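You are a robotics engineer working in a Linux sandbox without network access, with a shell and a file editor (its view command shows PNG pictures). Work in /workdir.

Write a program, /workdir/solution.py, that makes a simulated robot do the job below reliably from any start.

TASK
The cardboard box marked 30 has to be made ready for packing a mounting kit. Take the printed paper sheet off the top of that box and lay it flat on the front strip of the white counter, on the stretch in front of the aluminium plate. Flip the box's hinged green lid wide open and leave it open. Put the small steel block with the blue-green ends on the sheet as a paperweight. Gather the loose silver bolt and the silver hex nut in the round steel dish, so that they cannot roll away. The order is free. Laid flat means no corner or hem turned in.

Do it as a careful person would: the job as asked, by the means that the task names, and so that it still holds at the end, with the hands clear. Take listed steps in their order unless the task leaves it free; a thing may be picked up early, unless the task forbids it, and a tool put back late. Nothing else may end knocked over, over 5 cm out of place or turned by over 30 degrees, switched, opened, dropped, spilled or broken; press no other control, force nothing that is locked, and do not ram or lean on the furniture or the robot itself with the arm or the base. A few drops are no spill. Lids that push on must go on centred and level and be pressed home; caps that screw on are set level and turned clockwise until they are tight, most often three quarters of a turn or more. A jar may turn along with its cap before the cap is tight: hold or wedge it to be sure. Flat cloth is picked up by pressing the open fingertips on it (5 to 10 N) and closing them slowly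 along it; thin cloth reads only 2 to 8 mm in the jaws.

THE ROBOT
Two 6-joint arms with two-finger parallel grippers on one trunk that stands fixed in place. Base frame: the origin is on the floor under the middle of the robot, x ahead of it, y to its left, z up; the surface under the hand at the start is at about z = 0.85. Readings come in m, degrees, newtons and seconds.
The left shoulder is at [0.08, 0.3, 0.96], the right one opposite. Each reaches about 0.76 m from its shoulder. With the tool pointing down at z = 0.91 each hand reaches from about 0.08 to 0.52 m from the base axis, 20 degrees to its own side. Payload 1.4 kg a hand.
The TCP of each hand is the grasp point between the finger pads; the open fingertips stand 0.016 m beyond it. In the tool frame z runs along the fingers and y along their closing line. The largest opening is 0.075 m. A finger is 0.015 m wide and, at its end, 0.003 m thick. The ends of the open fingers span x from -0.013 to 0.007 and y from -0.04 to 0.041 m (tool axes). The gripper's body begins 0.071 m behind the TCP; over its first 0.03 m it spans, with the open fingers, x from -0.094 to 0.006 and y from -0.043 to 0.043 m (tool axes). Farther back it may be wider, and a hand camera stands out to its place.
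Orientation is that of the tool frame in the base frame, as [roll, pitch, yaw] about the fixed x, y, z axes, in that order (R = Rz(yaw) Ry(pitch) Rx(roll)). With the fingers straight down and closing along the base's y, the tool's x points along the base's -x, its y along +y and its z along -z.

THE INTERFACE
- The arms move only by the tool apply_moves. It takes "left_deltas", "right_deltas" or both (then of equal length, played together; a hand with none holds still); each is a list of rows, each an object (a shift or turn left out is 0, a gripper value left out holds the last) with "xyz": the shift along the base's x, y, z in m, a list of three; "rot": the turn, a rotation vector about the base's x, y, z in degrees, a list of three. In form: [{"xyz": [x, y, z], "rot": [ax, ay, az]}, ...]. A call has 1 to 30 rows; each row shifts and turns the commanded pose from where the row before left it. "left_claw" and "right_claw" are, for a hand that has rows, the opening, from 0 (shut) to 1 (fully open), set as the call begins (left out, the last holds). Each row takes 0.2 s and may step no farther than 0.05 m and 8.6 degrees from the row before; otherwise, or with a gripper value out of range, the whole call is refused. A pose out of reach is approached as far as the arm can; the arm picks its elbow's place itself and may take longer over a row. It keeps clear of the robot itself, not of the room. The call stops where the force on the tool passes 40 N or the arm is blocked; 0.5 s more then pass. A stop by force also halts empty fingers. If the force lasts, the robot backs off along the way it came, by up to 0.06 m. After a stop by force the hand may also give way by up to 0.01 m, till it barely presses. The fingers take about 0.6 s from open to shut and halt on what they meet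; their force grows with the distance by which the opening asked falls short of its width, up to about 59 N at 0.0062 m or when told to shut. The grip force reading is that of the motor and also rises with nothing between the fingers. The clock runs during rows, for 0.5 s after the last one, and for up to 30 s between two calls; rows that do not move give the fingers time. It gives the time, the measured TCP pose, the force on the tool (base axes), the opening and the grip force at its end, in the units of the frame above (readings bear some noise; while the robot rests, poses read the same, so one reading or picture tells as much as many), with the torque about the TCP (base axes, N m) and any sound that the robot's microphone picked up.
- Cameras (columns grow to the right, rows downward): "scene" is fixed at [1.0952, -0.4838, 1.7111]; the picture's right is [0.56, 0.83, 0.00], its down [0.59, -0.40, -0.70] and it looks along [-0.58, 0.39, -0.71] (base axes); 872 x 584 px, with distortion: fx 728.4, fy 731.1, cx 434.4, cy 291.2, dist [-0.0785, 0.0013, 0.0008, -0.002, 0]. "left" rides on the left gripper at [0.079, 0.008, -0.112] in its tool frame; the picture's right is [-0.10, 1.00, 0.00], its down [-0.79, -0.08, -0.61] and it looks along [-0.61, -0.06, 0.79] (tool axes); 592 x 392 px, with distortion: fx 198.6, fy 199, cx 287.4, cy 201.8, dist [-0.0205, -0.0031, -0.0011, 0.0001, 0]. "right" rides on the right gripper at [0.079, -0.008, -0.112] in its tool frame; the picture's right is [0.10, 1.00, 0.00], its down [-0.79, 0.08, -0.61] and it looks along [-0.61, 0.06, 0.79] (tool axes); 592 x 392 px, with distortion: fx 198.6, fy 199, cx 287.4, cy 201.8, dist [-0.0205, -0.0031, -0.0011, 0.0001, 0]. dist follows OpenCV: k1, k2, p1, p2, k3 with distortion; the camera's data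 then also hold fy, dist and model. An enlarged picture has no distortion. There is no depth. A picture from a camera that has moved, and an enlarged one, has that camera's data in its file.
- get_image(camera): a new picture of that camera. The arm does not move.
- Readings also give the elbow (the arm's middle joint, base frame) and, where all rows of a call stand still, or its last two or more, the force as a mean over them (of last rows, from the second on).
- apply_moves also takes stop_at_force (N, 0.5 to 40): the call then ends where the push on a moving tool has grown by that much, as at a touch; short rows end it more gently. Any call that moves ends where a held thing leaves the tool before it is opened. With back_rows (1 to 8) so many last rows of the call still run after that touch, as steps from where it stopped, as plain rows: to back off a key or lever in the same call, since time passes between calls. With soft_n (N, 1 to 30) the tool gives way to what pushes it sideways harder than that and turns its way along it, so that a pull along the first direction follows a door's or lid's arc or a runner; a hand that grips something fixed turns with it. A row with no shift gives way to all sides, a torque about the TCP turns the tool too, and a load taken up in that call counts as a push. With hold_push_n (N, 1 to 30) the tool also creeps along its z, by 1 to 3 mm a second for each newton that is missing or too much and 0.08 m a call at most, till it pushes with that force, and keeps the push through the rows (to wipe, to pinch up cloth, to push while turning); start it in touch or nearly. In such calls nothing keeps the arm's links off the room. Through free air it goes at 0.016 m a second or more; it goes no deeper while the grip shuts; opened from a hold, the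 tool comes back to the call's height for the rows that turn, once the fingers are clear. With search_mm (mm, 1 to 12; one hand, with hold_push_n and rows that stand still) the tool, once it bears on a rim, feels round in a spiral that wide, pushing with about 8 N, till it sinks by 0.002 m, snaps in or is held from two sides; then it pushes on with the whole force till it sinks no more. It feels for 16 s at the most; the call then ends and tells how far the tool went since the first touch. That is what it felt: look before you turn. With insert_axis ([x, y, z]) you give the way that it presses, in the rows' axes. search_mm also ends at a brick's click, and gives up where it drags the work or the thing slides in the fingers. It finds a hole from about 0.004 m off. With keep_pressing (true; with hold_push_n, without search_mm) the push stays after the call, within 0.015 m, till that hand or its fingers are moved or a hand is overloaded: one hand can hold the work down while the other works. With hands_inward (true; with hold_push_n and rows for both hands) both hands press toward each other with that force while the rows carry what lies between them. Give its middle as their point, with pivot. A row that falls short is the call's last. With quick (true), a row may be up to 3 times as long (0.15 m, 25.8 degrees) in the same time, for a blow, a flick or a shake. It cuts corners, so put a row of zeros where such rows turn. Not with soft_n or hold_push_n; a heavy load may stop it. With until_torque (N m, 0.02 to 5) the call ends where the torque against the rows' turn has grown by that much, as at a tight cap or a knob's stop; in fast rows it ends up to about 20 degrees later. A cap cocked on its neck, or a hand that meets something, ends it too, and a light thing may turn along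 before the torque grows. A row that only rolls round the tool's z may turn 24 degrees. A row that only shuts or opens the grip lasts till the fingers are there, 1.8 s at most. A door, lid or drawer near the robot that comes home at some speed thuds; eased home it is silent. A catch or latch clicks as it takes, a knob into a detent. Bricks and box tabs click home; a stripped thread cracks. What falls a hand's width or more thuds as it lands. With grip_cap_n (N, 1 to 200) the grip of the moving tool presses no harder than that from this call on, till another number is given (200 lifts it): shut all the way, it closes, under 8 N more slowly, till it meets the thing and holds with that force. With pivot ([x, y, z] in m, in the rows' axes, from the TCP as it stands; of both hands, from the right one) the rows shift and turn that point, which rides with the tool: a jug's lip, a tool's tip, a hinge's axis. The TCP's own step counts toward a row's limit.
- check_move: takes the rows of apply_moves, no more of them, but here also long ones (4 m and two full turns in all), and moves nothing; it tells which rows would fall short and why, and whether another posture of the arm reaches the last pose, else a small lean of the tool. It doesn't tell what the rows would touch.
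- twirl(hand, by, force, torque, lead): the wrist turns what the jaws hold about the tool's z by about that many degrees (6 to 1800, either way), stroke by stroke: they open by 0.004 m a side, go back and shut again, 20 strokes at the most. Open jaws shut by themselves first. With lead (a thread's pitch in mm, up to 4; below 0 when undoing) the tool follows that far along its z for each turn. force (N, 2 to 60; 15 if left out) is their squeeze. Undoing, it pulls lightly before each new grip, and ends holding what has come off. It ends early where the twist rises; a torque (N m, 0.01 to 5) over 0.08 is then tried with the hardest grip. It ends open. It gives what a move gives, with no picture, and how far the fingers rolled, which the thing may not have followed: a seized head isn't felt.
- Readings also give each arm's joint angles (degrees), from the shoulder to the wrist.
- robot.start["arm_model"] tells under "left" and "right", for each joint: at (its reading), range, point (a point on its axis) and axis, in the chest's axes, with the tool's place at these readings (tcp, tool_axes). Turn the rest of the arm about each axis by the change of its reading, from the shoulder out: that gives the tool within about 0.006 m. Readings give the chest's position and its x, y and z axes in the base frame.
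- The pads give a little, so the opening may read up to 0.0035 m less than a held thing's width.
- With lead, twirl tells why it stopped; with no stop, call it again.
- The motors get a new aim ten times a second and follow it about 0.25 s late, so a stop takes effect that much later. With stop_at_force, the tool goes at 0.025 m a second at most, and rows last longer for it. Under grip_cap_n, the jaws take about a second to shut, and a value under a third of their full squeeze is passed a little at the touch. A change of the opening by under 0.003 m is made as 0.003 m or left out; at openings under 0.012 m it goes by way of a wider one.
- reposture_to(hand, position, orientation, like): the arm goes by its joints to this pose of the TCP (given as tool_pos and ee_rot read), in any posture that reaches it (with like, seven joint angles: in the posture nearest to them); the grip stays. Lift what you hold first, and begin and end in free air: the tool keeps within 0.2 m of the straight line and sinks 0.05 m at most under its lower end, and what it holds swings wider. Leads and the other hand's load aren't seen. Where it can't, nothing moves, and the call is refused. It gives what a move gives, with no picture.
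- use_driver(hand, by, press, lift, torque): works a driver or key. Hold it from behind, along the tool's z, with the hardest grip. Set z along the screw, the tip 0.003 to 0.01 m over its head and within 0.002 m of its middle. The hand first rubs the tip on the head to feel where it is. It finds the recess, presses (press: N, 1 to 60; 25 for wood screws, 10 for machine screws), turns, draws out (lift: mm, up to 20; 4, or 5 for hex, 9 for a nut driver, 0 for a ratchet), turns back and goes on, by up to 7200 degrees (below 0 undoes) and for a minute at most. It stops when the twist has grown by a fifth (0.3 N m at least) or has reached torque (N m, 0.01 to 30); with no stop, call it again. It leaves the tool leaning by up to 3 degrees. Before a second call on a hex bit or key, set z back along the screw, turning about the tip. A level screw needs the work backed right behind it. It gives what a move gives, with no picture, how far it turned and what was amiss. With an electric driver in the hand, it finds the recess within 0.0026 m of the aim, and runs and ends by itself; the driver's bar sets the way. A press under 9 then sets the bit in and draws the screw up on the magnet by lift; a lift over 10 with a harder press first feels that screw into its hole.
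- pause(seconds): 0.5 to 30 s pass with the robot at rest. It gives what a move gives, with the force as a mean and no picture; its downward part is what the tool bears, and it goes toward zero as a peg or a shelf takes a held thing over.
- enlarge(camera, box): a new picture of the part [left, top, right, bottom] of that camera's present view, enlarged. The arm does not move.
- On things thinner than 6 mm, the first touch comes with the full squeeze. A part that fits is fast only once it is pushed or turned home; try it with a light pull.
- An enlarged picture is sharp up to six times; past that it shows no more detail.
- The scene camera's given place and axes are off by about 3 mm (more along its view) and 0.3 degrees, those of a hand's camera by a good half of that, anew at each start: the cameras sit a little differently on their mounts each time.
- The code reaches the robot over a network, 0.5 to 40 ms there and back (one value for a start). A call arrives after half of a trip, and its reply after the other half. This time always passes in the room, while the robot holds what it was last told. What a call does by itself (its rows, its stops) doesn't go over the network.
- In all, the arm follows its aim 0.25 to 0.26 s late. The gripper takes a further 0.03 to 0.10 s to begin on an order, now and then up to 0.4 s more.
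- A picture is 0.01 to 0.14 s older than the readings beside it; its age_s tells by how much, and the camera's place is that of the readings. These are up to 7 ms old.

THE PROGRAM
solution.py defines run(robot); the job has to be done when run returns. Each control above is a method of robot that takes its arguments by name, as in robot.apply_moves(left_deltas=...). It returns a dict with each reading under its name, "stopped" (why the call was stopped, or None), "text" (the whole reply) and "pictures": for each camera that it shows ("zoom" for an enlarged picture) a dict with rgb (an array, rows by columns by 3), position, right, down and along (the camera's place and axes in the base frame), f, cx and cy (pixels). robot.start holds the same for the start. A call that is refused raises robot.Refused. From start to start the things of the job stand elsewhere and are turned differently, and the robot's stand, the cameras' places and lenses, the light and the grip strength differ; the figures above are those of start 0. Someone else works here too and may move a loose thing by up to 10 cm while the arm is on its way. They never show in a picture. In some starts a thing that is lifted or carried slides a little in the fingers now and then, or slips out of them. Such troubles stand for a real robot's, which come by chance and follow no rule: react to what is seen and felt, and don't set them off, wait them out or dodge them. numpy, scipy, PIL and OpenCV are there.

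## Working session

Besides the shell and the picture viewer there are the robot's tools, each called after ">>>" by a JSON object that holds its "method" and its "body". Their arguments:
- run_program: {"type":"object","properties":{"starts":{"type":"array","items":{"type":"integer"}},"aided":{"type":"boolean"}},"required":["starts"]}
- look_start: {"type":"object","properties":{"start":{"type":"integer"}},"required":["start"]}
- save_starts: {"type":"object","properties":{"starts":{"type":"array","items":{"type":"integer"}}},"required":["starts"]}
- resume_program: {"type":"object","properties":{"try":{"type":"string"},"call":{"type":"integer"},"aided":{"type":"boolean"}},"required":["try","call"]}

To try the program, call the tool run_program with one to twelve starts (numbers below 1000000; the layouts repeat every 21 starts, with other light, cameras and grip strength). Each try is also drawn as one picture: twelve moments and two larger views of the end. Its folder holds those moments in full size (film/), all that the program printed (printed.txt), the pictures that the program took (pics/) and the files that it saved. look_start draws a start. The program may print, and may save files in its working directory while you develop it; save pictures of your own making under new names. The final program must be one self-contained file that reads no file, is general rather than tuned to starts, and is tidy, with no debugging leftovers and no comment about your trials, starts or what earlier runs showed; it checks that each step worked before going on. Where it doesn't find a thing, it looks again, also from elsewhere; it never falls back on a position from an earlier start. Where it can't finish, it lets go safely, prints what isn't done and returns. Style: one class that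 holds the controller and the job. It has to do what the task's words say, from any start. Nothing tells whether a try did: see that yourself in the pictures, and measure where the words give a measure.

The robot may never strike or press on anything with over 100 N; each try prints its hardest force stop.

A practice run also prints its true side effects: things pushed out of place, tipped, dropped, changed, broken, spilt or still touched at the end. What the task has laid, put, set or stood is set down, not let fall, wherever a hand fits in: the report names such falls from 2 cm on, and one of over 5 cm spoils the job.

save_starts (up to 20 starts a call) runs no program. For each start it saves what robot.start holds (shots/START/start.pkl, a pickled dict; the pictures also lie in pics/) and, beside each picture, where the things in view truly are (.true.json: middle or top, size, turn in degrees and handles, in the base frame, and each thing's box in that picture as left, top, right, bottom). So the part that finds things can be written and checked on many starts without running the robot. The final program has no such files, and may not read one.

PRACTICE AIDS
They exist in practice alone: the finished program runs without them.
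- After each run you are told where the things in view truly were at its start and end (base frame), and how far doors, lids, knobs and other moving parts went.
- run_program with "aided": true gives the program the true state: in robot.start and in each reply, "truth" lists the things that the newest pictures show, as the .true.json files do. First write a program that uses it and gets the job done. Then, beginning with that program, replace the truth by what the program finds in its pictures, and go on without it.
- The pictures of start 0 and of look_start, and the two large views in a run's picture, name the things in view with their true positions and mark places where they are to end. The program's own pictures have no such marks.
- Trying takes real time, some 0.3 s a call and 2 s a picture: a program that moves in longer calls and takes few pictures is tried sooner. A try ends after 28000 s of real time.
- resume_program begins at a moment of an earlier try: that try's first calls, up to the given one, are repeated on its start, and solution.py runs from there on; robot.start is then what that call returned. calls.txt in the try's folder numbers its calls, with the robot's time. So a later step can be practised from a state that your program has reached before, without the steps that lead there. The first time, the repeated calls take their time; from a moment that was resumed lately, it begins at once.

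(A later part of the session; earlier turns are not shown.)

```bash
cd /workdir && sed -n 660,1000p job.py; cat devjob.py; cat solution.py
```

```text
        self.travel(hand, moved(grasp, 0.07 * UP), part.opening)
        goal, lead = grasp, 0
        for _ in range(7):
            self.follow(hand, [moved(self.aim[hand], ((goal - self.aim[hand])[2, 3] + 0.04) * UP),
                               moved(goal, lead + (0.022 + BULK[kind][2]) * UP)], 0.012)
            goal, miss = aim_again()
            if np.all(miss < [0.018, 0.012]):
                self.follow(hand, [moved(goal, lead + (0.016 + BULK[kind][2]) * UP), moved(goal, lead + 0.008 * UP)], 0.012)
                self.touch(hand, 0.045)
                self.correct(hand, (goal - self.pose(hand))[2, 3] * UP)
                goal, miss = aim_again()
                lead = (self.aim[hand] - self.pose(hand))[:3, 3] * [1, 1, 0]
                if np.all(miss < [0.004 if kind == "nut" else 0.007, 0.006]):
                    break
        else:
            raise RuntimeError(f"the fingers do not come down round the {kind}")
        self.grip(hand, part.width + 0.01)
        if kind == "block":
            self.settle(hand, moved(self.pose(hand), 0.005 * UP))
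        self.held[hand] = kind
        self.grip(hand, 0)
        self.nudge(hand, 0.04 * UP)
        self.check_hold(hand)
        return hand

    def check_hold(self, hand):
        kind = self.held[hand]
        if self.now[hand + "_opening"] < (0.5 * PARTS[kind].width if kind in PARTS else 0.0004):
            self.lost.add(kind)
            raise RuntimeError(f"the {kind} is not between the fingers")

    def carry(self, hand, goals, height):
        """Take the held part to height above the best of the goals; return the pose in which it is to be set down."""
        costs, drops = self.plan_drops(hand, self.held[hand], self.aim[hand][None], goals)
        if costs[0] == np.inf:
            raise RuntimeError(f"the place for the {self.held[hand]} is out of reach")
        self.travel(hand, moved(drops[0], height * UP), margin=0.018)
        self.check_hold(hand)
        return drops[0]

    def set_down(self, hand, drop):
        """Lower the held part until it rests and, if that is at the right height, let it go; tell whether it was."""
        self.follow(hand, [moved(drop, 0.015 * UP)], 0.012)
        self.touch(hand, 0.05)
        self.check_hold(hand)
        if (self.pose(hand) - drop)[2, 3] > 0.018:
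            self.nudge(hand, 0.03 * UP)
            return False
        kind, pose = self.held.pop(hand), self.pose(hand)
        ground = outside(drop, np.vstack(fingers(PARTS[kind].width)))[:, 2].min()
        self.things[kind] = frame([*outside(pose, PINCH)[:2], ground], turn(UP, heading(pose)))
        self.grip(hand, self.now[hand + "_opening"] + 0.012)
        self.nudge(hand, 0.05 * UP)
        return True

    # --- bolt and nut

    def stowed(self, kind):
        """Whether a part has been felt or seen to rest on the dish's floor."""
        self.find("dish")
        if kind not in self.things or self.things[kind][2, 3] < DISH_FLOOR - 0.005:
            self.find(kind)
        return self.things[kind][2, 3] > DISH_FLOOR - 0.005

    def stow(self, kind):
        def goals():
            offsets = np.vstack([[0, 0, 0], (0.03 if kind == "nut" else 0.014) * CIRCLE[::4]])
            places = [*self.things["dish"][:2, 3], DISH_FLOOR] + offsets
            return np.column_stack([places, 200 * np.linalg.norm(offsets, axis=1)])

        hand = self.pick(kind, goals())
        for _ in range(5):
            drop = self.carry(hand, goals(), RIM - DISH_FLOOR + 0.016)
            before = self.things["dish"]
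            if not self.sight(hand, "dish", before[:3, 3], 0.13):
                raise RuntimeError("the dish is not where it was")
            if apart(before, self.things["dish"]) < 0.008 and self.set_down(hand, drop):
                return
        raise RuntimeError(f"the {kind} does not go into the dish")

    # --- sheet

    def box_hand(self):
        return "left" if self.things["box"][1, 3] > 0 else "right"

    def at_box(self, hand, place, pitch, anchor=TIP, yaw=10):
        """The pose, with one finger above the other, that puts a point of the tool at a place of the box's frame."""
        return self.things["box"] @ frame(np.array(place), attitude(-yaw * SIDE[hand], pitch, 90 * SIDE[hand]), anchor)

    def jut(self, sheets):
        """How far sheets at these poses stick out of the stretch in front of the plate, ahead or behind and to a side."""
        corners = inside(self.bench, spread(sheets, SHEET_CORNERS))[..., :2]
        return np.maximum(STRETCH[0] - corners, corners - STRETCH[1]).max(-2)

    def sheet_laid(self):
        sheet = self.find("sheet")
        return sheet[2, 3] < COUNTER + 0.01 and np.all(self.jut(sheet) < [0.004, 0.045])

    def sheet_places(self, yaws):
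        """Poses for the sheet on the counter, and a cost for each: low where it is free and well in front of the plate."""
        x, y, yaw = lattice(np.arange(-0.3, -0.175, 0.01), np.arange(-0.15, 0.051, 0.01), yaws).T
        sheets = self.bench @ frame(np.column_stack([x, y, 0 * x + COUNTER - BOX_TOP]), turn(UP, yaw))
        covered = spread(sheets, lattice(np.linspace(-0.06, 0.12, 16), np.linspace(-0.088, 0.088, 16), [0]))
        crowded = self.relief(covered, ["box"]).max(1)
        return sheets, (20000 * crowded + np.maximum(0, self.jut(sheets) + [0.018, 0.012]) @ [4000, 1000]
                        + 150 * np.hypot(x + 0.22, y + 0.025))

    def plan_layout(self, hand):
        """The cost, the tool's pose and the sheet's pose for laying the sheet down, held as it now lies on the box."""
        skew = heading(self.things["sheet"]) - heading(self.things["box"])
        sheets, costs = self.sheet_places(skew + np.arange(-14, 15, 7))
        plans = []
        for index in np.argsort(costs)[:150]:
            spin = heading(sheets[index]) - heading(self.things["sheet"])
            for pitch, height, bend in ((55, 0.02, 0), (47, 0.028, 4)):
                axes = turn(UP, spin) @ self.at_box(hand, [0, 0, 0], pitch)[:3, :3]
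                tips = outside(sheets[index], [BITE - SHEET_DEPTH / 2, 0, height])
                plans.append((costs[index] + bend + 0.15 * abs(spin), frame(tips, axes, TIP), sheets[index]))
        costs, poses, sheets = map(np.array, zip(*plans))
        costs += self.rate(hand, [poses, moved(poses, -0.04 * AHEAD)], 0.02)
        return costs.min(), poses[costs.argmin()], sheets[costs.argmin()]

    def overhang(self, hand):
        """Look at the sheet on the box and return how far its edge juts out in front."""
        view = self.look(hand, self.things["sheet"][:3, 3], 0.1)
        score, sheet = spot_print(view, SHEET_PRINT, self.things["sheet"][:3, 3], 0.04)
        if score < 0.45:
            raise RuntimeError("the sheet is not where it was")
        self.things["sheet"] = sheet
        return -BOX_DEPTH / 2 - inside(self.things["box"], outside(sheet, [-SHEET_DEPTH / 2, 0, 0]))[0]

    def slide_sheet(self, hand):
        """Stroke the sheet forward with the upper finger's pad until its edge can be gripped."""
        pad, front = TIP + FULL / 2 * SIDE[hand] * LEFT, -BOX_DEPTH / 2

        def above(depth, height):
            """A pose for the pad, to that side of the sheet's middle which lags behind."""
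            sheet = np.linalg.inv(self.things["box"]) @ self.things["sheet"]
            lane = np.clip(sheet[1, 3] - np.clip(0.006 * heading(sheet), -0.04, 0.04), -0.06, 0.06)
            return self.at_box(hand, [front + depth, lane, height], 42, pad)

        def reach():
            return inside(self.things["box"], outside(self.pose(hand), pad))[0] - front

        self.travel(hand, above(-0.03, 0.06), FULL)
        self.follow(hand, [above(0, 0.04)])
        self.align(hand, ["box", "sheet"])
        back = -self.things["box"][:3, 0]
        for _ in range(8):
            missing = OVERHANG - self.overhang(hand)
            if missing < 0.006:
                return
            self.settle(hand, above(0.044, 0.018))
            self.touch(hand, 0.03, 0.25 * back)
            end = max(reach() - missing, 0.018)
            for _ in range(12):
                if reach() < end + 0.002:
                    break
                self.nudge(hand, 0.006 * back, 0.003)
            self.follow(hand, [moved(self.aim[hand], (self.pose(hand) - self.aim[hand])[:3, 3] * 0.6 + 0.01 * UP)], 0.01)
            self.nudge(hand, 0.035 * UP)
            self.follow(hand, [above(0, 0.04)])
        raise RuntimeError("the sheet does not slide")

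    def grip_sheet(self, hand):
        """Take the jutting edge of the sheet between the fingers and draw the sheet off the box."""
        def by_edge(depth, height, pitch=78):
            edge = inside(self.things["box"], outside(self.things["sheet"], [-SHEET_DEPTH / 2, 0, 0]))
            return self.at_box(hand, [edge[0] + depth, edge[1], height], pitch)

        self.follow(hand, [by_edge(-0.03, 0.02, 50), by_edge(-0.02, 0.0)])
        self.grip(hand, 0.036)
        before = self.things["box"]
        self.align(hand)
        self.things["sheet"] = self.things["box"] @ np.linalg.inv(before) @ self.things["sheet"]
        self.settle(hand, by_edge(-0.01, -0.002))
        lead = (self.aim[hand] - self.pose(hand))[:3, 3]
        self.follow(hand, [moved(by_edge(BITE, -0.002), lead)], 0.008)
        self.held[hand] = "sheet"
        self.grip(hand, 0)
        self.check_hold(hand)
        return [by_edge(0.01, 0.012), by_edge(-0.05, 0.008), by_edge(-0.09, -0.012, 68)]

    def lay_sheet(self):
        self.find("block")
        if apart(self.things["sheet"], self.things["box"]) > 0.055:
            self.find("box")
        hand, seen = self.box_hand(), self.things["box"]
        self.slide_sheet(hand)
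        way_out = self.grip_sheet(hand)
        _, layout, self.things["sheet"] = self.plan_layout(hand)
        self.follow(hand, way_out, 0.01)
        self.settle(hand, moved(layout, (self.things["box"] - seen)[:3, 3]), 0.005, 0.01)
        self.check_hold(hand)
        del self.held[hand]
        loose = self.aim[hand] @ frame(0.011 * SIDE[hand] * LEFT)
        self.follow(hand, [loose] * 3, opening=0.022)
        steep = moved(loose, -0.01 * AHEAD, turn(loose[:3, 0] * SIDE[hand], 25))
        self.follow(hand, [steep, moved(steep, -0.035 * AHEAD)], 0.01)

    # --- lid

    def by_hinge(self, hand, angle, radius, pitch, lane=0.0):
        """The pose that puts the fingertips at an angle and a radius about the lid's hinge."""
        place = outside(hinged(np.eye(4), angle), [-radius, lane, 0])
        return self.at_box(hand, place, pitch, yaw=12)

    def see_lid(self, hand):
        """Look down at the box from in front of it and note how far its lid stands open."""
        self.follow(hand, [self.by_hinge(hand, 17, 0.16, 58)])
        self.align(hand)
        self.lid = lid_angle(self.look(hand, outside(self.things["box"], [0.02, 0, 0.03]), 0.2), self.things["box"])

    def catch_lid(self, hand):
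        """Slide the fingertips up the box's front till they take the lid's edge along, and leave it ajar."""
        self.follow(hand, [self.by_hinge(hand, 1, 0.15, 80)])
        self.align(hand)
        self.settle(hand, self.by_hinge(hand, self.lid - 5, 0.122, 80))
        lead = (self.aim[hand] - self.pose(hand))[:3, 3]
        push = min(0.006 + 0.002 * self.attempt, 0.01)
        arc = [moved(self.by_hinge(hand, angle, BOX_DEPTH, 80), lead + (push + 0.00007 * angle) * self.things["box"][:3, 0])
               for angle in np.arange(self.lid - 5, 48, 4)]
        self.follow(hand, arc, 0.003)
        self.follow(hand, [self.by_hinge(hand, 48, 0.14, 80), self.by_hinge(hand, 30, 0.165, 70)], 0.01)

    def sweep_lid(self, hand):
        """Reach in under the lid's flap, push the lid over to its stop, and come back above the box."""
        entry = min(self.lid - 10, 30) / 2
        self.settle(hand, self.by_hinge(hand, 0.7 * entry, 0.135, 85, 0.035))
        self.follow(hand, [self.by_hinge(hand, *stage, 0.035) for stage in (
            (1.1 * entry, 0.085, 85), (25, 0.08, 85), (45, 0.075, 85), (70, 0.07, 85), (90, 0.065, 85),
            (110, 0.06, 80), (125, 0.055, 75), (140, 0.045, 68), (157, 0.04, 62))], 0.008)
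        self.follow(hand, [self.by_hinge(hand, 90, 0.06, 62, 0.035), self.by_hinge(hand, 35, 0.11, 60, 0.02)])

    def open_lid(self):
        if "sheet" not in self.things or self.things["sheet"][2, 3] > BOX_TOP - 0.01:
            raise RuntimeError("the sheet may still be on the lid")
        if self.lid < 5:
            self.sight("scene", "box", self.things["box"][:3, 3], 0.11)
        hand = self.box_hand()
        self.travel(hand, self.by_hinge(hand, 20, 0.18, 55), 0)
        self.see_lid(hand)
        if self.lid < AJAR:
            self.catch_lid(hand)
            self.see_lid(hand)
        if self.lid < AJAR:
            raise RuntimeError("the fingertips did not catch the lid")
        if self.lid < WIDE_OPEN:
            self.sweep_lid(hand)
            self.see_lid(hand)

    # --- block

    def sheet_weighted(self):
        x, y, _ = np.abs(inside(self.find("sheet"), self.find("block")[:3, 3]))
        return self.things["sheet"][2, 3] < COUNTER + 0.01 and x < 0.025 and y < 0.05

    def weight_sheet(self):
        if self.things["sheet"][2, 3] > COUNTER + 0.01:
            raise RuntimeError("the sheet is not on the counter")
        goals = np.array([[*self.things["sheet"][:2, 3], COUNTER + 0.005, 0]])
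        hand = self.pick("block", goals)
        if not self.set_down(hand, self.carry(hand, goals, 0.03)):
            raise RuntimeError("something is in the block's way")

    # --- the whole job

    def achieve(self, done, act):
        """Act until a fresh look shows that a step is done; tell whether it is."""
        for self.attempt in range(TRIES + 1):
            try:
                self.withdraw()
                if self.bench is None:
                    self.bench = self.things["sheet"] = self.find("box")
                if done():
                    return True
                if self.attempt < TRIES:
                    act()
            except (RuntimeError, self.robot.Refused) as trouble:
                print(f"Starting a step afresh: {trouble}.")
        return False

    def steps(self):
        return [("the bolt is not in the dish", partial(self.stowed, "bolt"), partial(self.stow, "bolt")),
                ("the nut is not in the dish", partial(self.stowed, "nut"), partial(self.stow, "nut")),
                ("the sheet does not lie in front of the plate", self.sheet_laid, self.lay_sheet),
                ("the lid is not wide open", lambda: self.lid >= WIDE_OPEN, self.open_lid),
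                ("the block is not on the sheet", self.sheet_weighted, self.weight_sheet)]

    def run(self):
        for _, done, act in self.steps():
            self.achieve(done, act)


def run(robot):
    Job(robot).run()
import sys,pickle,time,os,traceback,json; sys.path.insert(0,'/workdir')
import job
from job import *
NAMES={'nut':'nut','bolt':'bolt','block':'small sample block','dish':'steel parts dish','sheet':'printed paper sheet','box':'white cardboard box','lid':'white cardboard box lid'}
def mm(v): return '['+' '.join(f'{x*1000:.0f}' for x in np.ravel(v))+']'
LIMIT=4
class Abort(Exception): pass
class Proxy:
    def __init__(s,r):
        s.r=r; s.Refused=r.Refused; s.T={}; s.n=0; s.pics=[]; s.start=r.start; s.resumed=r.start['clock']>0.3; s.fresh=None
        if s.resumed:
            n=os.getcwd().split('start')[-1]; s.start=pickle.load(open(f'/workdir/tmp/start{n}.pkl','rb'))
            s.fresh=r.pause(seconds=0.5)
        else:
            n=os.getcwd().split('start')[-1]; pickle.dump({k:v for k,v in r.start.items() if k!='truth'},open(f'/workdir/tmp/start{n}.pkl','wb'))
        s.note(r.start)
    def note(s,rep):
        for t in rep.get('truth',[]): s.T[t['name']]=t
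    def __getattr__(s,name):
        def f(**k):
            rep=getattr(s.r,name)(**k); s.n+=1; s.note(rep); s.last=rep; return rep
        return f
class Dev(Job):
    only=None
    def __init__(s,robot):
        s.f=open('log.txt','w'); s.views=[]; s.t0=time.time()
        super().__init__(Proxy(robot))
        if s.robot.fresh:
            s.now.update(s.robot.fresh); s.aim={h:s.pose(h) for h in HANDS}
    def log(s,*a,show=False):
        print(f'#{s.robot.n}',*a,file=s.f,flush=True)
        if show: print(f'#{s.robot.n}',*a)
    def true(s,kind): return s.robot.T.get(NAMES[kind])
    def follow(s,hand,poses,step=0.02,opening=None):
        who=[f.name for f in traceback.extract_stack()[-4:-1] if f.name not in('nudge','wrap')][-1]
        try: super().follow(hand,poses,step,opening)
        finally:
            p=s.pose(hand); s.log(' ',who,hand[0],'aim',mm(s.aim[hand][:3,3]),'at',' '.join(f'{x*1000:.1f}' for x in p[:3,3]),'rot',np.round(Rotation.from_matrix(p[:3,:3]@s.aim[hand][:3,:3].T).as_rotvec(degrees=True),1),'op %.1f'%(1000*s.now[hand+'_opening']),'F',np.round(s.now[hand+'_contact_force']).astype(int))
    def look(s,camera,point,radius,screens=()):
        v=super().look(camera,point,radius,screens); pic=s.robot.last['pictures']['zoom']
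        s.views.append(dict(n=s.robot.n,camera=camera,who=[f.name for f in traceback.extract_stack()[-5:-1]],jpg=cv2.imencode('.png',pic['rgb'])[1],projection=v.projection,hidden=np.packbits(np.isnan(v.grey)),point=point,radius=radius,
            truth={k:s.true(k) for k in NAMES},things=dict(s.things),pose=s.pose(camera) if camera in HANDS else None))
        return v
    def glimpse(s,camera,kind,centre,radius):
        out=super().glimpse(camera,kind,centre,radius); t=s.true(kind); s.views[-1].update(kind=kind,centre=centre,search=radius)
        s.log('glimpse',camera,kind,radius,'; '.join(f'{sc:.2f} {mm(p[:3,3])} {heading(p):.0f}' for sc,p in out[:3]),'| true',t and (mm(t['centre']),t.get('yaw')))
        return out
    def align(s,hand,kinds=("box",)):
        old=job.fit; sc=[]
        def f(*a): r=old(*a); sc.append(r[0]); return r
        job.fit=f
        try: super().align(hand,kinds)
        finally:
            job.fit=old; t=s.true('box'); l=s.true('lid')
            s.log('align',hand,'%.2f'%sc[0],'dz',mm(s.error[hand][2,3]),np.round(Rotation.from_matrix(s.error[hand][:3,:3]).as_rotvec(degrees=True),1),'box',mm(s.things['box'][:2,3]),'%.1f'%heading(s.things['box']),'| true',t and (mm(t['centre'][:2]),t['yaw']+90),l and l['now'])
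    def overhang(s,hand):
        o=super().overhang(hand); t=s.true('sheet'); s.log('overhang',mm(o),'yaw %.1f'%heading(s.things['sheet']),t and (mm(t['centre']),t.get('lies_open')),s.true('box') and mm(s.true('box')['centre'])); return o
    def plan_grasp(s,kind,goals):
        h,g=super().plan_grasp(kind,goals); s.log('grasp',kind,h,mm(g[:3,3]),'tilt %.0f lean %.0f yaw %.0f'%(np.degrees(np.arccos(-g[2,2])),np.degrees(np.arcsin(g[2,1])),heading(g))); return h,g
    def achieve(s,done,act):
        name=getattr(act,'__name__',None) or act.args[0]
        if s.only and name not in s.only: return True
        ok=super().achieve(done,act); s.log('STEP',name,ok,'t=%.0f real=%.0f'%(s.now['clock'],time.time()-s.t0),show=not ok); return ok
    def withdraw(s):
        e=sys.exc_info()[1]; super().withdraw()
    def finish(s):
        pickle.dump(s.views,open('views.pkl','wb'))
def main(robot,cls=Dev,only=None):
    d=cls(robot); d.only=only
    cnt=[0]
    def pr(*a):
        d.log(*a,show=True); cnt[0]+=1
        if cnt[0]>=LIMIT or time.time()-d.t0>1500: raise Abort()
    job.print=pr
    real=job.lid_angle
    def lid(view,box):
        t=d.true('lid'); 
        try: a=real(view,box)
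        except NotImplementedError: a=t['now']
        d.log('lid',a,'true',t and (t['now'],mm(t['pivot']))); return a
    job.lid_angle=lid
    try: d.run()
    except Abort: print('dev abort')
    finally: d.finish()
import sys; sys.path.insert(0,'/workdir')
import devjob,job
job.TRIES=3
def run(robot): devjob.main(robot)
```

```bash
cd /workdir; cat lg.sh; cat sm.py; ls; ls tries 2>/dev/null | tail -20
```

```text
#!/bin/bash
# lg.sh run from to [pattern to drop]
awk -v a=$2 -v b=$3 '{n=substr($1,2)+0; if(n>=a&&n<=b)print}' runs/$1*/log.txt | grep -Ev "${4:-^$}" | sed 's/  */ /g'
import sys,glob,re,os
for d in sorted(glob.glob(f'/workdir/runs/{sys.argv[1]}*')):
    if not os.path.exists(d+'/log.txt'): continue
    L=open(d+'/log.txt').read().splitlines(); o=[os.path.basename(d)]
    for l in L:
        w=l.split()
        if len(w)<2: continue
        if w[1]=='grasp': o.append(f'{w[0]} {w[2]}:{w[3][0]} t{w[8]}')
        elif w[1]=='glimpse' and w[2]!='scene': o.append(w[5][1:] if w[5]!='|' else '-')
        elif w[1]=='overhang': o.append('oh'+w[2][1:-1]+'/'+w[4].split('.')[0])
        elif w[1]=='align': o.append('al'+w[3][1:])
        elif w[1]=='lid': o.append(f'lid{w[2]}({w[4][1:-1]})')
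        elif w[1]=='Starting': o.append('!!'+w[0]+' '+' '.join(w[5:]))
        elif w[1]=='STEP': o.append(('' if w[3]=='True' else 'FAILED ')+'|')
    print(' '.join(o),L[-1].split()[-1] if 'STEP' in L[-1] else '')
__pycache__
collect.py
core.py
dev.py
devjob.py
ed.py
job.py
last.sh
lg.sh
lib.py
mont.py
pics
runs
see.py
shots
sm.py
solution.py
start0
t_dish.py
t_fit.py
t_fit2.py
t_ortho.py
t_parts.py
t_plan.py
t_rect.py
t_spot.py
t_wide.py
tmp
vw.py
```

```bash
cd /workdir && ./lg.sh 024_start8 10 75 | cut -c1-170
```

```text
#10 glimpse scene dish 0.015 0.54 [428 -453 892] 0 | true ('[420 -460 871]', 45.0)
#11 glimpse scene bolt 0.19 0.48 [529 159 850] -25; 0.43 [511 121 850] -20; 0.41 [481 -170 850] -5 | true ('[585 -433 859]', 29.0)
#12 glimpse scene bolt 0.19 0.91 [595 -424 850] -150; 0.48 [719 -369 850] 65; 0.41 [481 -174 850] 5 | true ('[585 -433 859]', 29.0)
#13 glimpse scene bolt 0.19 0.54 [709 424 850] 80; 0.47 [527 160 850] -30; 0.47 [512 121 850] -20 | true ('[585 -433 859]', 29.0)
#14 glimpse scene bolt 0.015 0.91 [593 -425 850] -150 | true ('[585 -433 859]', 29.0)
#14 grasp bolt right [587 -429 866] tilt 35 lean 0 yaw -150
#15 travel r aim [587 -429 936] at 585.7 -427.9 939.5 rot [-0.3 -0. -0.2] op 40.0 F [-13 5 -3]
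#16 pick r aim [587 -429 905] at 586.9 -429.0 909.8 rot [-0.4 -0.2 -0.2] op 40.0 F [ 3 -1 2]
#17 glimpse right bolt 0.04 0.68 [592 -427 850] -150 | true ('[585 -433 859]', 29.0)
#18 pick r aim [586 -431 874] at 586.7 -430.8 880.9 rot [-0.4 -0.4 -0.1] op 40.0 F [ 6 -2 2]
#19 touch r aim [586 -431 870] at 586.9 -431.0 878.4 rot [-0.5 -0.5 -0.2] op 40.0 F [0 0 3]
#20 touch r aim [586 -431 866] at 587.6 -431.1 874.5 rot [-0.4 -0.5 -0.1] op 40.0 F [2 0 3]
#21 touch r aim [586 -431 862] at 586.6 -430.9 870.1 rot [-0.4 -0.3 -0.1] op 40.0 F [0 1 1]
#22 touch r aim [586 -431 858] at 587.7 -431.0 866.2 rot [-0.4 -0.5 -0.1] op 40.0 F [-1 0 1]
#23 touch r aim [586 -431 854] at 587.7 -431.3 864.5 rot [-0.3 -0.6 -0.1] op 40.0 F [-1 0 3]
#24 touch r aim [586 -431 850] at 587.8 -430.5 864.1 rot [-0. -0.8 0. ] op 40.0 F [ 3 -1 5]
#25 touch r aim [586 -431 846] at 588.1 -429.8 864.0 rot [ 0.5 -1. 0.1] op 40.0 F [ 3 -3 6]
#26 glimpse right bolt 0.04 0.87 [584 -431 850] -150 | true ('[585 -433 859]', 29.0)
#27 pick r aim [576 -436 905] at 576.3 -433.1 899.0 rot [0.6 0.7 0.2] op 40.0 F [ 9 -3 0]
#28 glimpse right bolt 0.04 0.64 [596 -425 850] -155 | true ('[585 -433 859]', 29.0)
#29 pick r aim [587 -429 874] at 589.1 -431.0 883.6 rot [-0.1 -0.9 0.4] op 40.0 F [ 3 -2 3]
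#30 touch r aim [587 -429 870] at 588.4 -430.8 877.6 rot [ 0. -0.8 0.5] op 40.0 F [ 4 -2 1]
#31 touch r aim [587 -429 866] at 589.1 -430.6 875.5 rot [-0. -0.9 0.5] op 40.0 F [0 0 2]
#32 touch r aim [587 -429 862] at 588.2 -430.4 870.5 rot [-0. -0.7 0.4] op 40.0 F [-7 2 1]
#33 touch r aim [587 -429 858] at 589.1 -430.8 867.5 rot [-0. -0.9 0.5] op 40.0 F [1 0 2]
#34 touch r aim [587 -429 854] at 589.1 -431.0 865.9 rot [-0. -0.9 0.4] op 40.0 F [-3 0 4]
#35 touch r aim [587 -429 850] at 589.2 -430.8 865.9 rot [-0. -0.9 0.4] op 40.0 F [ 2 -1 6]
#36 glimpse right bolt 0.04 0.88 [584 -430 850] -150 | true ('[585 -433 859]', 29.0)
#37 pick r aim [576 -432 905] at 578.0 -431.6 899.3 rot [-0.4 0.4 -0.3] op 40.0 F [ 7 -3 -1]
#38 glimpse right bolt 0.04 0.67 [594 -426 850] -155 | true ('[585 -433 859]', 29.0)
#39 pick r aim [586 -428 874] at 586.5 -429.1 882.3 rot [-0. -0.7 0.4] op 40.0 F [ 2 -2 2]
#40 touch r aim [586 -428 870] at 586.8 -429.6 878.9 rot [ 0. -0.8 0.4] op 40.0 F [ 5 -2 2]
#41 touch r aim [586 -428 866] at 587.2 -429.1 875.5 rot [ 0. -0.8 0.5] op 40.0 F [ 2 -1 2]
#42 touch r aim [586 -428 862] at 586.9 -429.2 870.6 rot [ 0. -0.8 0.4] op 40.0 F [ 5 -3 1]
#43 touch r aim [586 -428 858] at 587.2 -429.0 866.9 rot [ 0. -0.8 0.4] op 40.0 F [ 0 -1 2]
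#44 touch r aim [586 -428 854] at 587.4 -429.2 866.2 rot [ 0. -0.8 0.4] op 40.0 F [-1 0 4]
#45 touch r aim [586 -428 850] at 587.5 -428.9 866.0 rot [ 0.1 -0.8 0.3] op 40.0 F [ 3 -2 5]
#46 glimpse right bolt 0.04 0.58 [608 -417 850] -150 | true ('[585 -433 859]', 29.0)
#47 pick r aim [600 -420 905] at 598.9 -421.7 910.1 rot [-0.5 -0.2 -0.4] op 40.0 F [-9 4 -2]
#48 glimpse right bolt 0.04 0.71 [592 -424 850] -150 | true ('[585 -433 859]', 29.0)
#49 pick r aim [584 -427 874] at 584.0 -426.4 872.4 rot [-0.3 0.6 -0.2] op 40.0 F [ 5 -2 1]
#50 touch r aim [584 -427 870] at 583.7 -426.2 869.4 rot [-0.3 0.6 -0.2] op 40.0 F [ 3 -1 0]
#51 touch r aim [584 -427 866] at 583.6 -426.2 867.0 rot [-0.3 0.6 -0.2] op 40.0 F [0 0 0]
#52 touch r aim [584 -427 862] at 583.6 -426.2 867.0 rot [-0.2 0.5 -0.1] op 40.0 F [ 5 -3 4]
#53 touch r aim [584 -427 858] at 583.6 -425.4 866.3 rot [ 0.3 0.3 -0. ] op 40.0 F [ 6 -3 4]
#54 glimpse right bolt 0.04 0.91 [584 -432 850] -150 | true ('[585 -433 859]', 29.0)
#55 pick r aim [578 -437 905] at 578.5 -435.1 896.3 rot [ 0.1 1. -0. ] op 40.0 F [ 4 -2 -1]
#56 glimpse right bolt 0.04 0.67 [599 -423 850] -150 | true ('[585 -433 859]', 29.0)
#57 pick r aim [593 -428 874] at 594.3 -429.5 884.8 rot [-0.3 -0.8 0.2] op 40.0 F [ 1 -1 2]
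#58 touch r aim [593 -428 870] at 594.7 -429.2 879.5 rot [-0.2 -0.8 0.3] op 40.0 F [1 1 1]
#59 touch r aim [593 -428 866] at 594.2 -429.0 875.2 rot [-0.2 -0.7 0.3] op 40.0 F [-3 0 2]
#60 touch r aim [593 -428 862] at 594.6 -429.7 872.0 rot [-0.3 -0.8 0.2] op 40.0 F [ 6 -2 3]
#61 touch r aim [593 -428 858] at 595.0 -429.6 867.2 rot [-0.2 -0.7 0.2] op 40.0 F [ 4 -2 2]
#62 touch r aim [593 -428 854] at 594.9 -429.3 866.4 rot [-0.2 -0.7 0.2] op 40.0 F [ 2 -1 4]
#63 touch r aim [593 -428 850] at 594.8 -429.5 866.1 rot [-0.1 -0.8 0.2] op 40.0 F [ 5 -3 6]
#64 glimpse right bolt 0.04 0.86 [584 -431 850] -150 | true ('[585 -433 859]', 29.0)
#65 pick r aim [576 -434 905] at 575.6 -431.6 899.5 rot [ 0.2 1. -0. ] op 40.0 F [ 9 -2 1]
#66 glimpse right bolt 0.04 0.68 [595 -425 850] -150 | true ('[585 -433 859]', 29.0)
#67 pick r aim [587 -428 874] at 588.4 -428.7 883.9 rot [-0.2 -0.7 0.3] op 40.0 F [0 0 2]
#68 touch r aim [587 -428 870] at 588.8 -428.8 879.9 rot [-0.2 -0.7 0.3] op 40.0 F [2 0 2]
#69 touch r aim [587 -428 866] at 588.1 -428.7 875.3 rot [-0.2 -0.6 0.3] op 40.0 F [0 0 2]
#70 touch r aim [587 -428 862] at 588.7 -429.0 871.0 rot [-0.2 -0.7 0.2] op 40.0 F [ 0 -1 2]
#71 touch r aim [587 -428 858] at 588.5 -428.8 866.6 rot [-0.2 -0.6 0.3] op 40.0 F [ 0 -1 3]
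#72 touch r aim [587 -428 854] at 588.6 -428.7 866.1 rot [-0.2 -0.7 0.3] op 40.0 F [ 0 -1 4]
#73 touch r aim [587 -428 850] at 588.7 -428.7 865.9 rot [-0.2 -0.7 0.2] op 40.0 F [ 2 -2 4]
#74 glimpse right bolt 0.04 0.88 [584 -431 850] -150 | true ('[585 -433 859]', 29.0)
#75 pick r aim [576 -434 905] at 576.5 -432.5 900.0 rot [ 0.1 1. -0. ] op 40.0 F [ 6 -3 1]
```

```bash
cd /workdir && for s in 8 16 10 5; do echo == $s; grep -nE "catch_lid|see_lid|sweep_lid| lid |open_lid" runs/024_start$s/log.txt | head -1; awk '/open_lid|see_lid/{f=1} f' runs/024_start$s/log.txt | head -24 | sed 's/  */ /g' | cut -c1-150; done
```

```text
== 8
420:#412   see_lid r aim [589 -102 972] at 589.9 -101.0 983.7 rot [ 0.4 -0.3 -0.1] op 0.0 F [-1 -1  3]
#412 see_lid r aim [589 -102 972] at 589.9 -101.0 983.7 rot [ 0.4 -0.3 -0.1] op 0.0 F [-1 -1 3]
#413 align right 0.80 dz [8] [-0.2 -1. 0. ] box [703 -107] -0.4 | true ('[695 -105]', 0.0) -0.0
#414 lid 0 true (-0.0, '[751 -105 918]')
#415 catch_lid r aim [593 -109 922] at 594.8 -106.3 931.4 rot [ 0.5 -0.3 0.7] op 0.0 F [-2 -1 3]
#416 align right 0.71 dz [4] [-0.1 -0.6 0. ] box [703 -106] -0.4 | true ('[695 -105]', 0.0) -0.0
#417 settle r aim [622 -109 909] at 621.6 -109.5 917.3 rot [ 0.3 -0.5 -0.2] op 0.0 F [-4 -2 2]
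#418 settle r aim [622 -108 899] at 621.1 -109.1 902.3 rot [-0.2 0.5 -0.2] op 0.0 F [-4 -1 2]
#419 settle r aim [622 -107 907] at 621.7 -108.3 902.2 rot [-0.4 0.8 -0.2] op 0.0 F [-1 0 -2]
#420 settle r aim [622 -107 916] at 621.7 -107.2 910.4 rot [-0.2 0.7 -0.1] op 0.0 F [ 4 1 -4]
#422 catch_lid r aim [677 -109 1006] at 676.2 -109.2 1006.1 rot [ 0.1 0.3 -0.3] op 0.0 F [-7 -3 -1]
#423 catch_lid r aim [601 -108 1005] at 605.0 -109.7 1005.9 rot [-0.5 -0. 0.1] op 0.0 F [ 2 0 -1]
#424 see_lid r aim [592 -108 972] at 593.8 -110.2 983.3 rot [ 0.1 -1. -0.6] op 0.0 F [-1 -2 1]
#425 align right 0.78 dz [8] [-0.3 -1. 0. ] box [708 -103] 0.1 | true ('[701 -104]', 0.0) 0.0
#426 lid 0 true (0.0, '[756 -104 918]')
#426 Starting a step afresh: the fingertips did not catch the lid.
== 16
387:#377   see_lid l aim [583 101 972] at 583.4 101.8 980.5 rot [-0.7 -0.4 -0.3] op 0.0 F [-1  0  1]
#377 see_lid l aim [583 101 972] at 583.4 101.8 980.5 rot [-0.7 -0.4 -0.3] op 0.0 F [-1 0 1]
#378 align left 0.80 dz [3] [ 0.7 -0.7 -0. ] box [699 99] 0.8 | true ('[695 96]', 0.0) -0.0
#379 lid 0 true (-0.0, '[751 96 918]')
#380 catch_lid l aim [589 101 922] at 591.9 105.3 930.0 rot [-0.4 -0.5 -0.3] op 0.0 F [-1 0 3]
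#381 align left 0.75 dz [2] [ 1.2 -0.2 -0. ] box [700 95] 0.2 | true ('[695 96]', 0.0) -0.0
#382 settle l aim [618 98 909] at 617.5 101.5 914.2 rot [-0.3 -0.4 0.1] op 0.0 F [-6 3 3]
#383 settle l aim [619 95 903] at 618.8 99.8 905.9 rot [ 0. 0.2 -0. ] op 0.0 F [-5 2 1]
#384 settle l aim [618 93 907] at 618.3 98.6 906.2 rot [ 0. 0.2 -0.1] op 0.0 F [-2 1 -1]
#385 settle l aim [618 93 910] at 618.2 97.9 905.5 rot [ 0.2 0.5 -0.1] op 0.0 F [ 1 0 -2]
#386 settle l aim [618 94 915] at 618.5 98.7 906.1 rot [ 0.4 0.7 -0. ] op 0.0 F [ 2 -1 -3]
#387 settle l aim [618 93 918] at 618.4 98.2 911.5 rot [ 0.2 0.6 -0.1] op 0.0 F [ 1 0 -3]
#389 catch_lid l aim [673 94 1008] at 671.3 96.4 1005.5 rot [-0.3 0.2 0.1] op 0.0 F [ 0 0 -1]
#390 catch_lid l aim [598 98 1005] at 601.0 101.2 1003.4 rot [-0. -0. -0.3] op 0.0 F [ 4 -1 -1]
#391 see_lid l aim [589 98 972] at 589.8 103.0 981.1 rot [-0. -1. 0.4] op 0.0 F [-5 4 -1]
#392 align left 0.80 dz [3] [ 0.7 -0.8 0. ] box [698 95] 0.5 | true ('[695 96]', 0.0) -0.0
#393 lid 0 true (-0.0, '[751 96 918]')
#393 Starting a step afresh: the fingertips did not catch the lid.
== 10
152:#147   see_lid l aim [585 146 972] at 582.2 144.1 981.5 rot [-0.7 -0.1 -0.3] op 0.0 F [-2 -1  1]
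#147 see_lid l aim [585 146 972] at 582.2 144.1 981.5 rot [-0.7 -0.1 -0.3] op 0.0 F [-2 -1 1]
#148 align left 0.81 dz [15] [-0.7 -1.8 0. ] box [706 143] -1.2 | true ('[695 146]', 0.0) -0.0
#149 lid 0 true (-0.0, '[751 146 918]')
#150 catch_lid l aim [597 148 922] at 597.7 144.9 931.1 rot [-0.8 -0.3 -0.3] op 0.0 F [ 0 -2 5]
#151 align left 0.80 dz [15] [-1.1 -1.8 0. ] box [711 140] -1.5 | true ('[695 146]', 0.0) -0.0
#152 settle l aim [630 145 909] at 628.6 143.1 918.1 rot [-0.8 -0.7 -0.2] op 0.0 F [-4 1 2]
#153 settle l aim [631 148 898] at 628.6 146.4 902.0 rot [-0.5 0.2 -0.2] op 0.0 F [-4 1 4]
#154 settle l aim [632 147 907] at 628.6 146.9 900.6 rot [-0.4 0.7 -0.2] op 0.0 F [ 0 0 -2]
#155 settle l aim [634 146 917] at 632.1 145.4 907.7 rot [-0.3 0.9 -0.2] op 0.0 F [-2 1 -2]
#156 settle l aim [631 146 919] at 632.3 143.8 916.5 rot [-0.6 0.1 -0.3] op 0.0 F [ 5 -2 -4]
#157 settle l aim [628 148 910] at 629.3 145.9 913.7 rot [-0.7 -0. -0.2] op 0.0 F [ 3 -1 0]
#159 catch_lid l aim [683 146 997] at 680.1 143.1 999.3 rot [-0.7 -0.6 -0.4] op 0.0 F [-3 0 0]
#160 catch_lid l aim [609 146 1005] at 611.0 145.8 1005.3 rot [-0.2 -0.1 -0.4] op 0.0 F [ 5 -1 -2]
#161 see_lid l aim [600 146 972] at 598.2 148.8 980.6 rot [-0.4 -0.7 0.1] op 0.0 F [-8 4 -1]
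#162 align left 0.76 dz [15] [-0.4 -1.9 0. ] box [717 139] 0.5 | true ('[709 144]', 2.0) 44.9
#163 lid 48 true (44.9, '[764 146 918]')
#164 settle l aim [624 176 943] at 624.6 175.7 952.9 rot [-0.7 -0.3 -0.1] op 0.0 F [-2 1 4]
#165 settle l aim [623 177 931] at 623.4 176.0 939.8 rot [-0.6 -0.1 -0.1] op 0.0 F [1 0 2]
#166 settle l aim [624 177 935] at 623.5 176.0 939.7 rot [-0.6 -0.2 -0.1] op 0.0 F [ 0 0 -1]
#167 settle l aim [625 177 939] at 623.5 176.5 937.7 rot [-0.5 0.3 -0.1] op 0.0 F [ 0 -1 -2]
#168 settle l aim [626 177 945] at 623.2 176.3 939.2 rot [-0.3 0.8 -0.1] op 0.0 F [ 0 -1 -3]
#169 settle l aim [627 177 950] at 623.1 176.4 942.9 rot [-0.3 0.8 -0.1] op 0.0 F [ 0 0 -5]
#170 sweep_lid l aim [792 175 937] at 791.7 175.4 936.9 rot [0. 0. 0.] op 0.0 F [ 3 -1 -3]
#170 Starting a step afresh: the left hand was stopped (out of reach).
== 5
198:#192   see_lid l aim [587 192 972] at 586.8 190.2 979.1 rot [-0.3 -0.3  0. ] op 0.0 F [-3  0  2]
#192 see_lid l aim [587 192 972] at 586.8 190.2 979.1 rot [-0.3 -0.3 0. ] op 0.0 F [-3 0 2]
#193 align left 0.78 dz [6] [-2.1 -0. 0. ] box [702 189] -0.8 | true ('[695 195]', 0.0) -0.0
#194 lid 0 true (-0.0, '[751 196 918]')
#195 catch_lid l aim [593 194 922] at 592.8 191.7 930.4 rot [-0.5 -0.4 0.2] op 0.0 F [0 0 4]
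#196 align left 0.76 dz [5] [-2.2 0.2 0. ] box [704 189] -0.1 | true ('[695 195]', 0.0) -0.0
#197 settle l aim [623 192 909] at 620.4 190.2 915.3 rot [-0.5 -0.4 0. ] op 0.0 F [-4 1 2]
#198 settle l aim [626 195 902] at 623.0 194.6 903.7 rot [-0.2 0.5 0.3] op 0.0 F [-5 1 3]
#199 settle l aim [626 193 908] at 623.1 192.5 904.4 rot [-0.2 0.6 0.1] op 0.0 F [-2 2 -4]
#200 settle l aim [625 193 914] at 623.7 192.7 905.2 rot [-0.1 1. 0.1] op 0.0 F [-1 0 -3]
#201 settle l aim [624 192 919] at 624.3 192.1 914.3 rot [-0.3 0.2 0.1] op 0.0 F [ 1 0 -3]
#202 settle l aim [622 193 912] at 624.3 192.0 914.9 rot [-0.4 -0. 0.1] op 0.0 F [1 0 1]
#204 catch_lid l aim [676 193 999] at 674.6 192.1 1000.1 rot [-0.4 -0.3 0.4] op 0.0 F [-7 1 0]
#205 catch_lid l aim [602 192 1005] at 604.4 191.8 1004.9 rot [ 0.2 -0. 0.1] op 0.0 F [ 6 -2 -1]
#206 see_lid l aim [594 192 972] at 593.4 192.9 978.3 rot [-0.3 -0.9 0.1] op 0.0 F [-4 1 -2]
#207 align left 0.73 dz [6] [-2.2 0.6 0. ] box [714 185] -0.3 | true ('[709 195]', 1.0) 46.6
#208 lid 48 true (46.6, '[764 195 918]')
#209 settle l aim [621 224 943] at 622.5 222.4 950.4 rot [-0.4 -0.3 0. ] op 0.0 F [ 0 -1 2]
#210 settle l aim [620 226 934] at 621.3 225.1 940.3 rot [-0.5 0. 0. ] op 0.0 F [0 0 3]
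#211 settle l aim [620 225 937] at 621.2 224.4 940.4 rot [-0.5 -0.1 0. ] op 0.0 F [ 0 0 -1]
#212 settle l aim [620 224 940] at 621.1 223.9 940.2 rot [-0.5 0. -0.1] op 0.0 F [ 1 -1 -1]
#213 settle l aim [620 224 944] at 620.9 223.9 939.6 rot [-0.4 0.4 -0.1] op 0.0 F [ 3 0 -3]
#214 settle l aim [621 224 948] at 620.9 223.2 944.3 rot [-0.4 0.2 -0.1] op 0.0 F [ 6 -1 -6]
#215 sweep_lid l aim [793 223 940] at 793.7 221.2 951.7 rot [-0.4 -1. -0.1] op 0.0 F [ 3 -1 0]
#216 sweep_lid l aim [666 208 988] at 668.5 209.7 981.8 rot [ 0.1 0.8 -0.3] op 0.0 F [ 7 -1 0]
```

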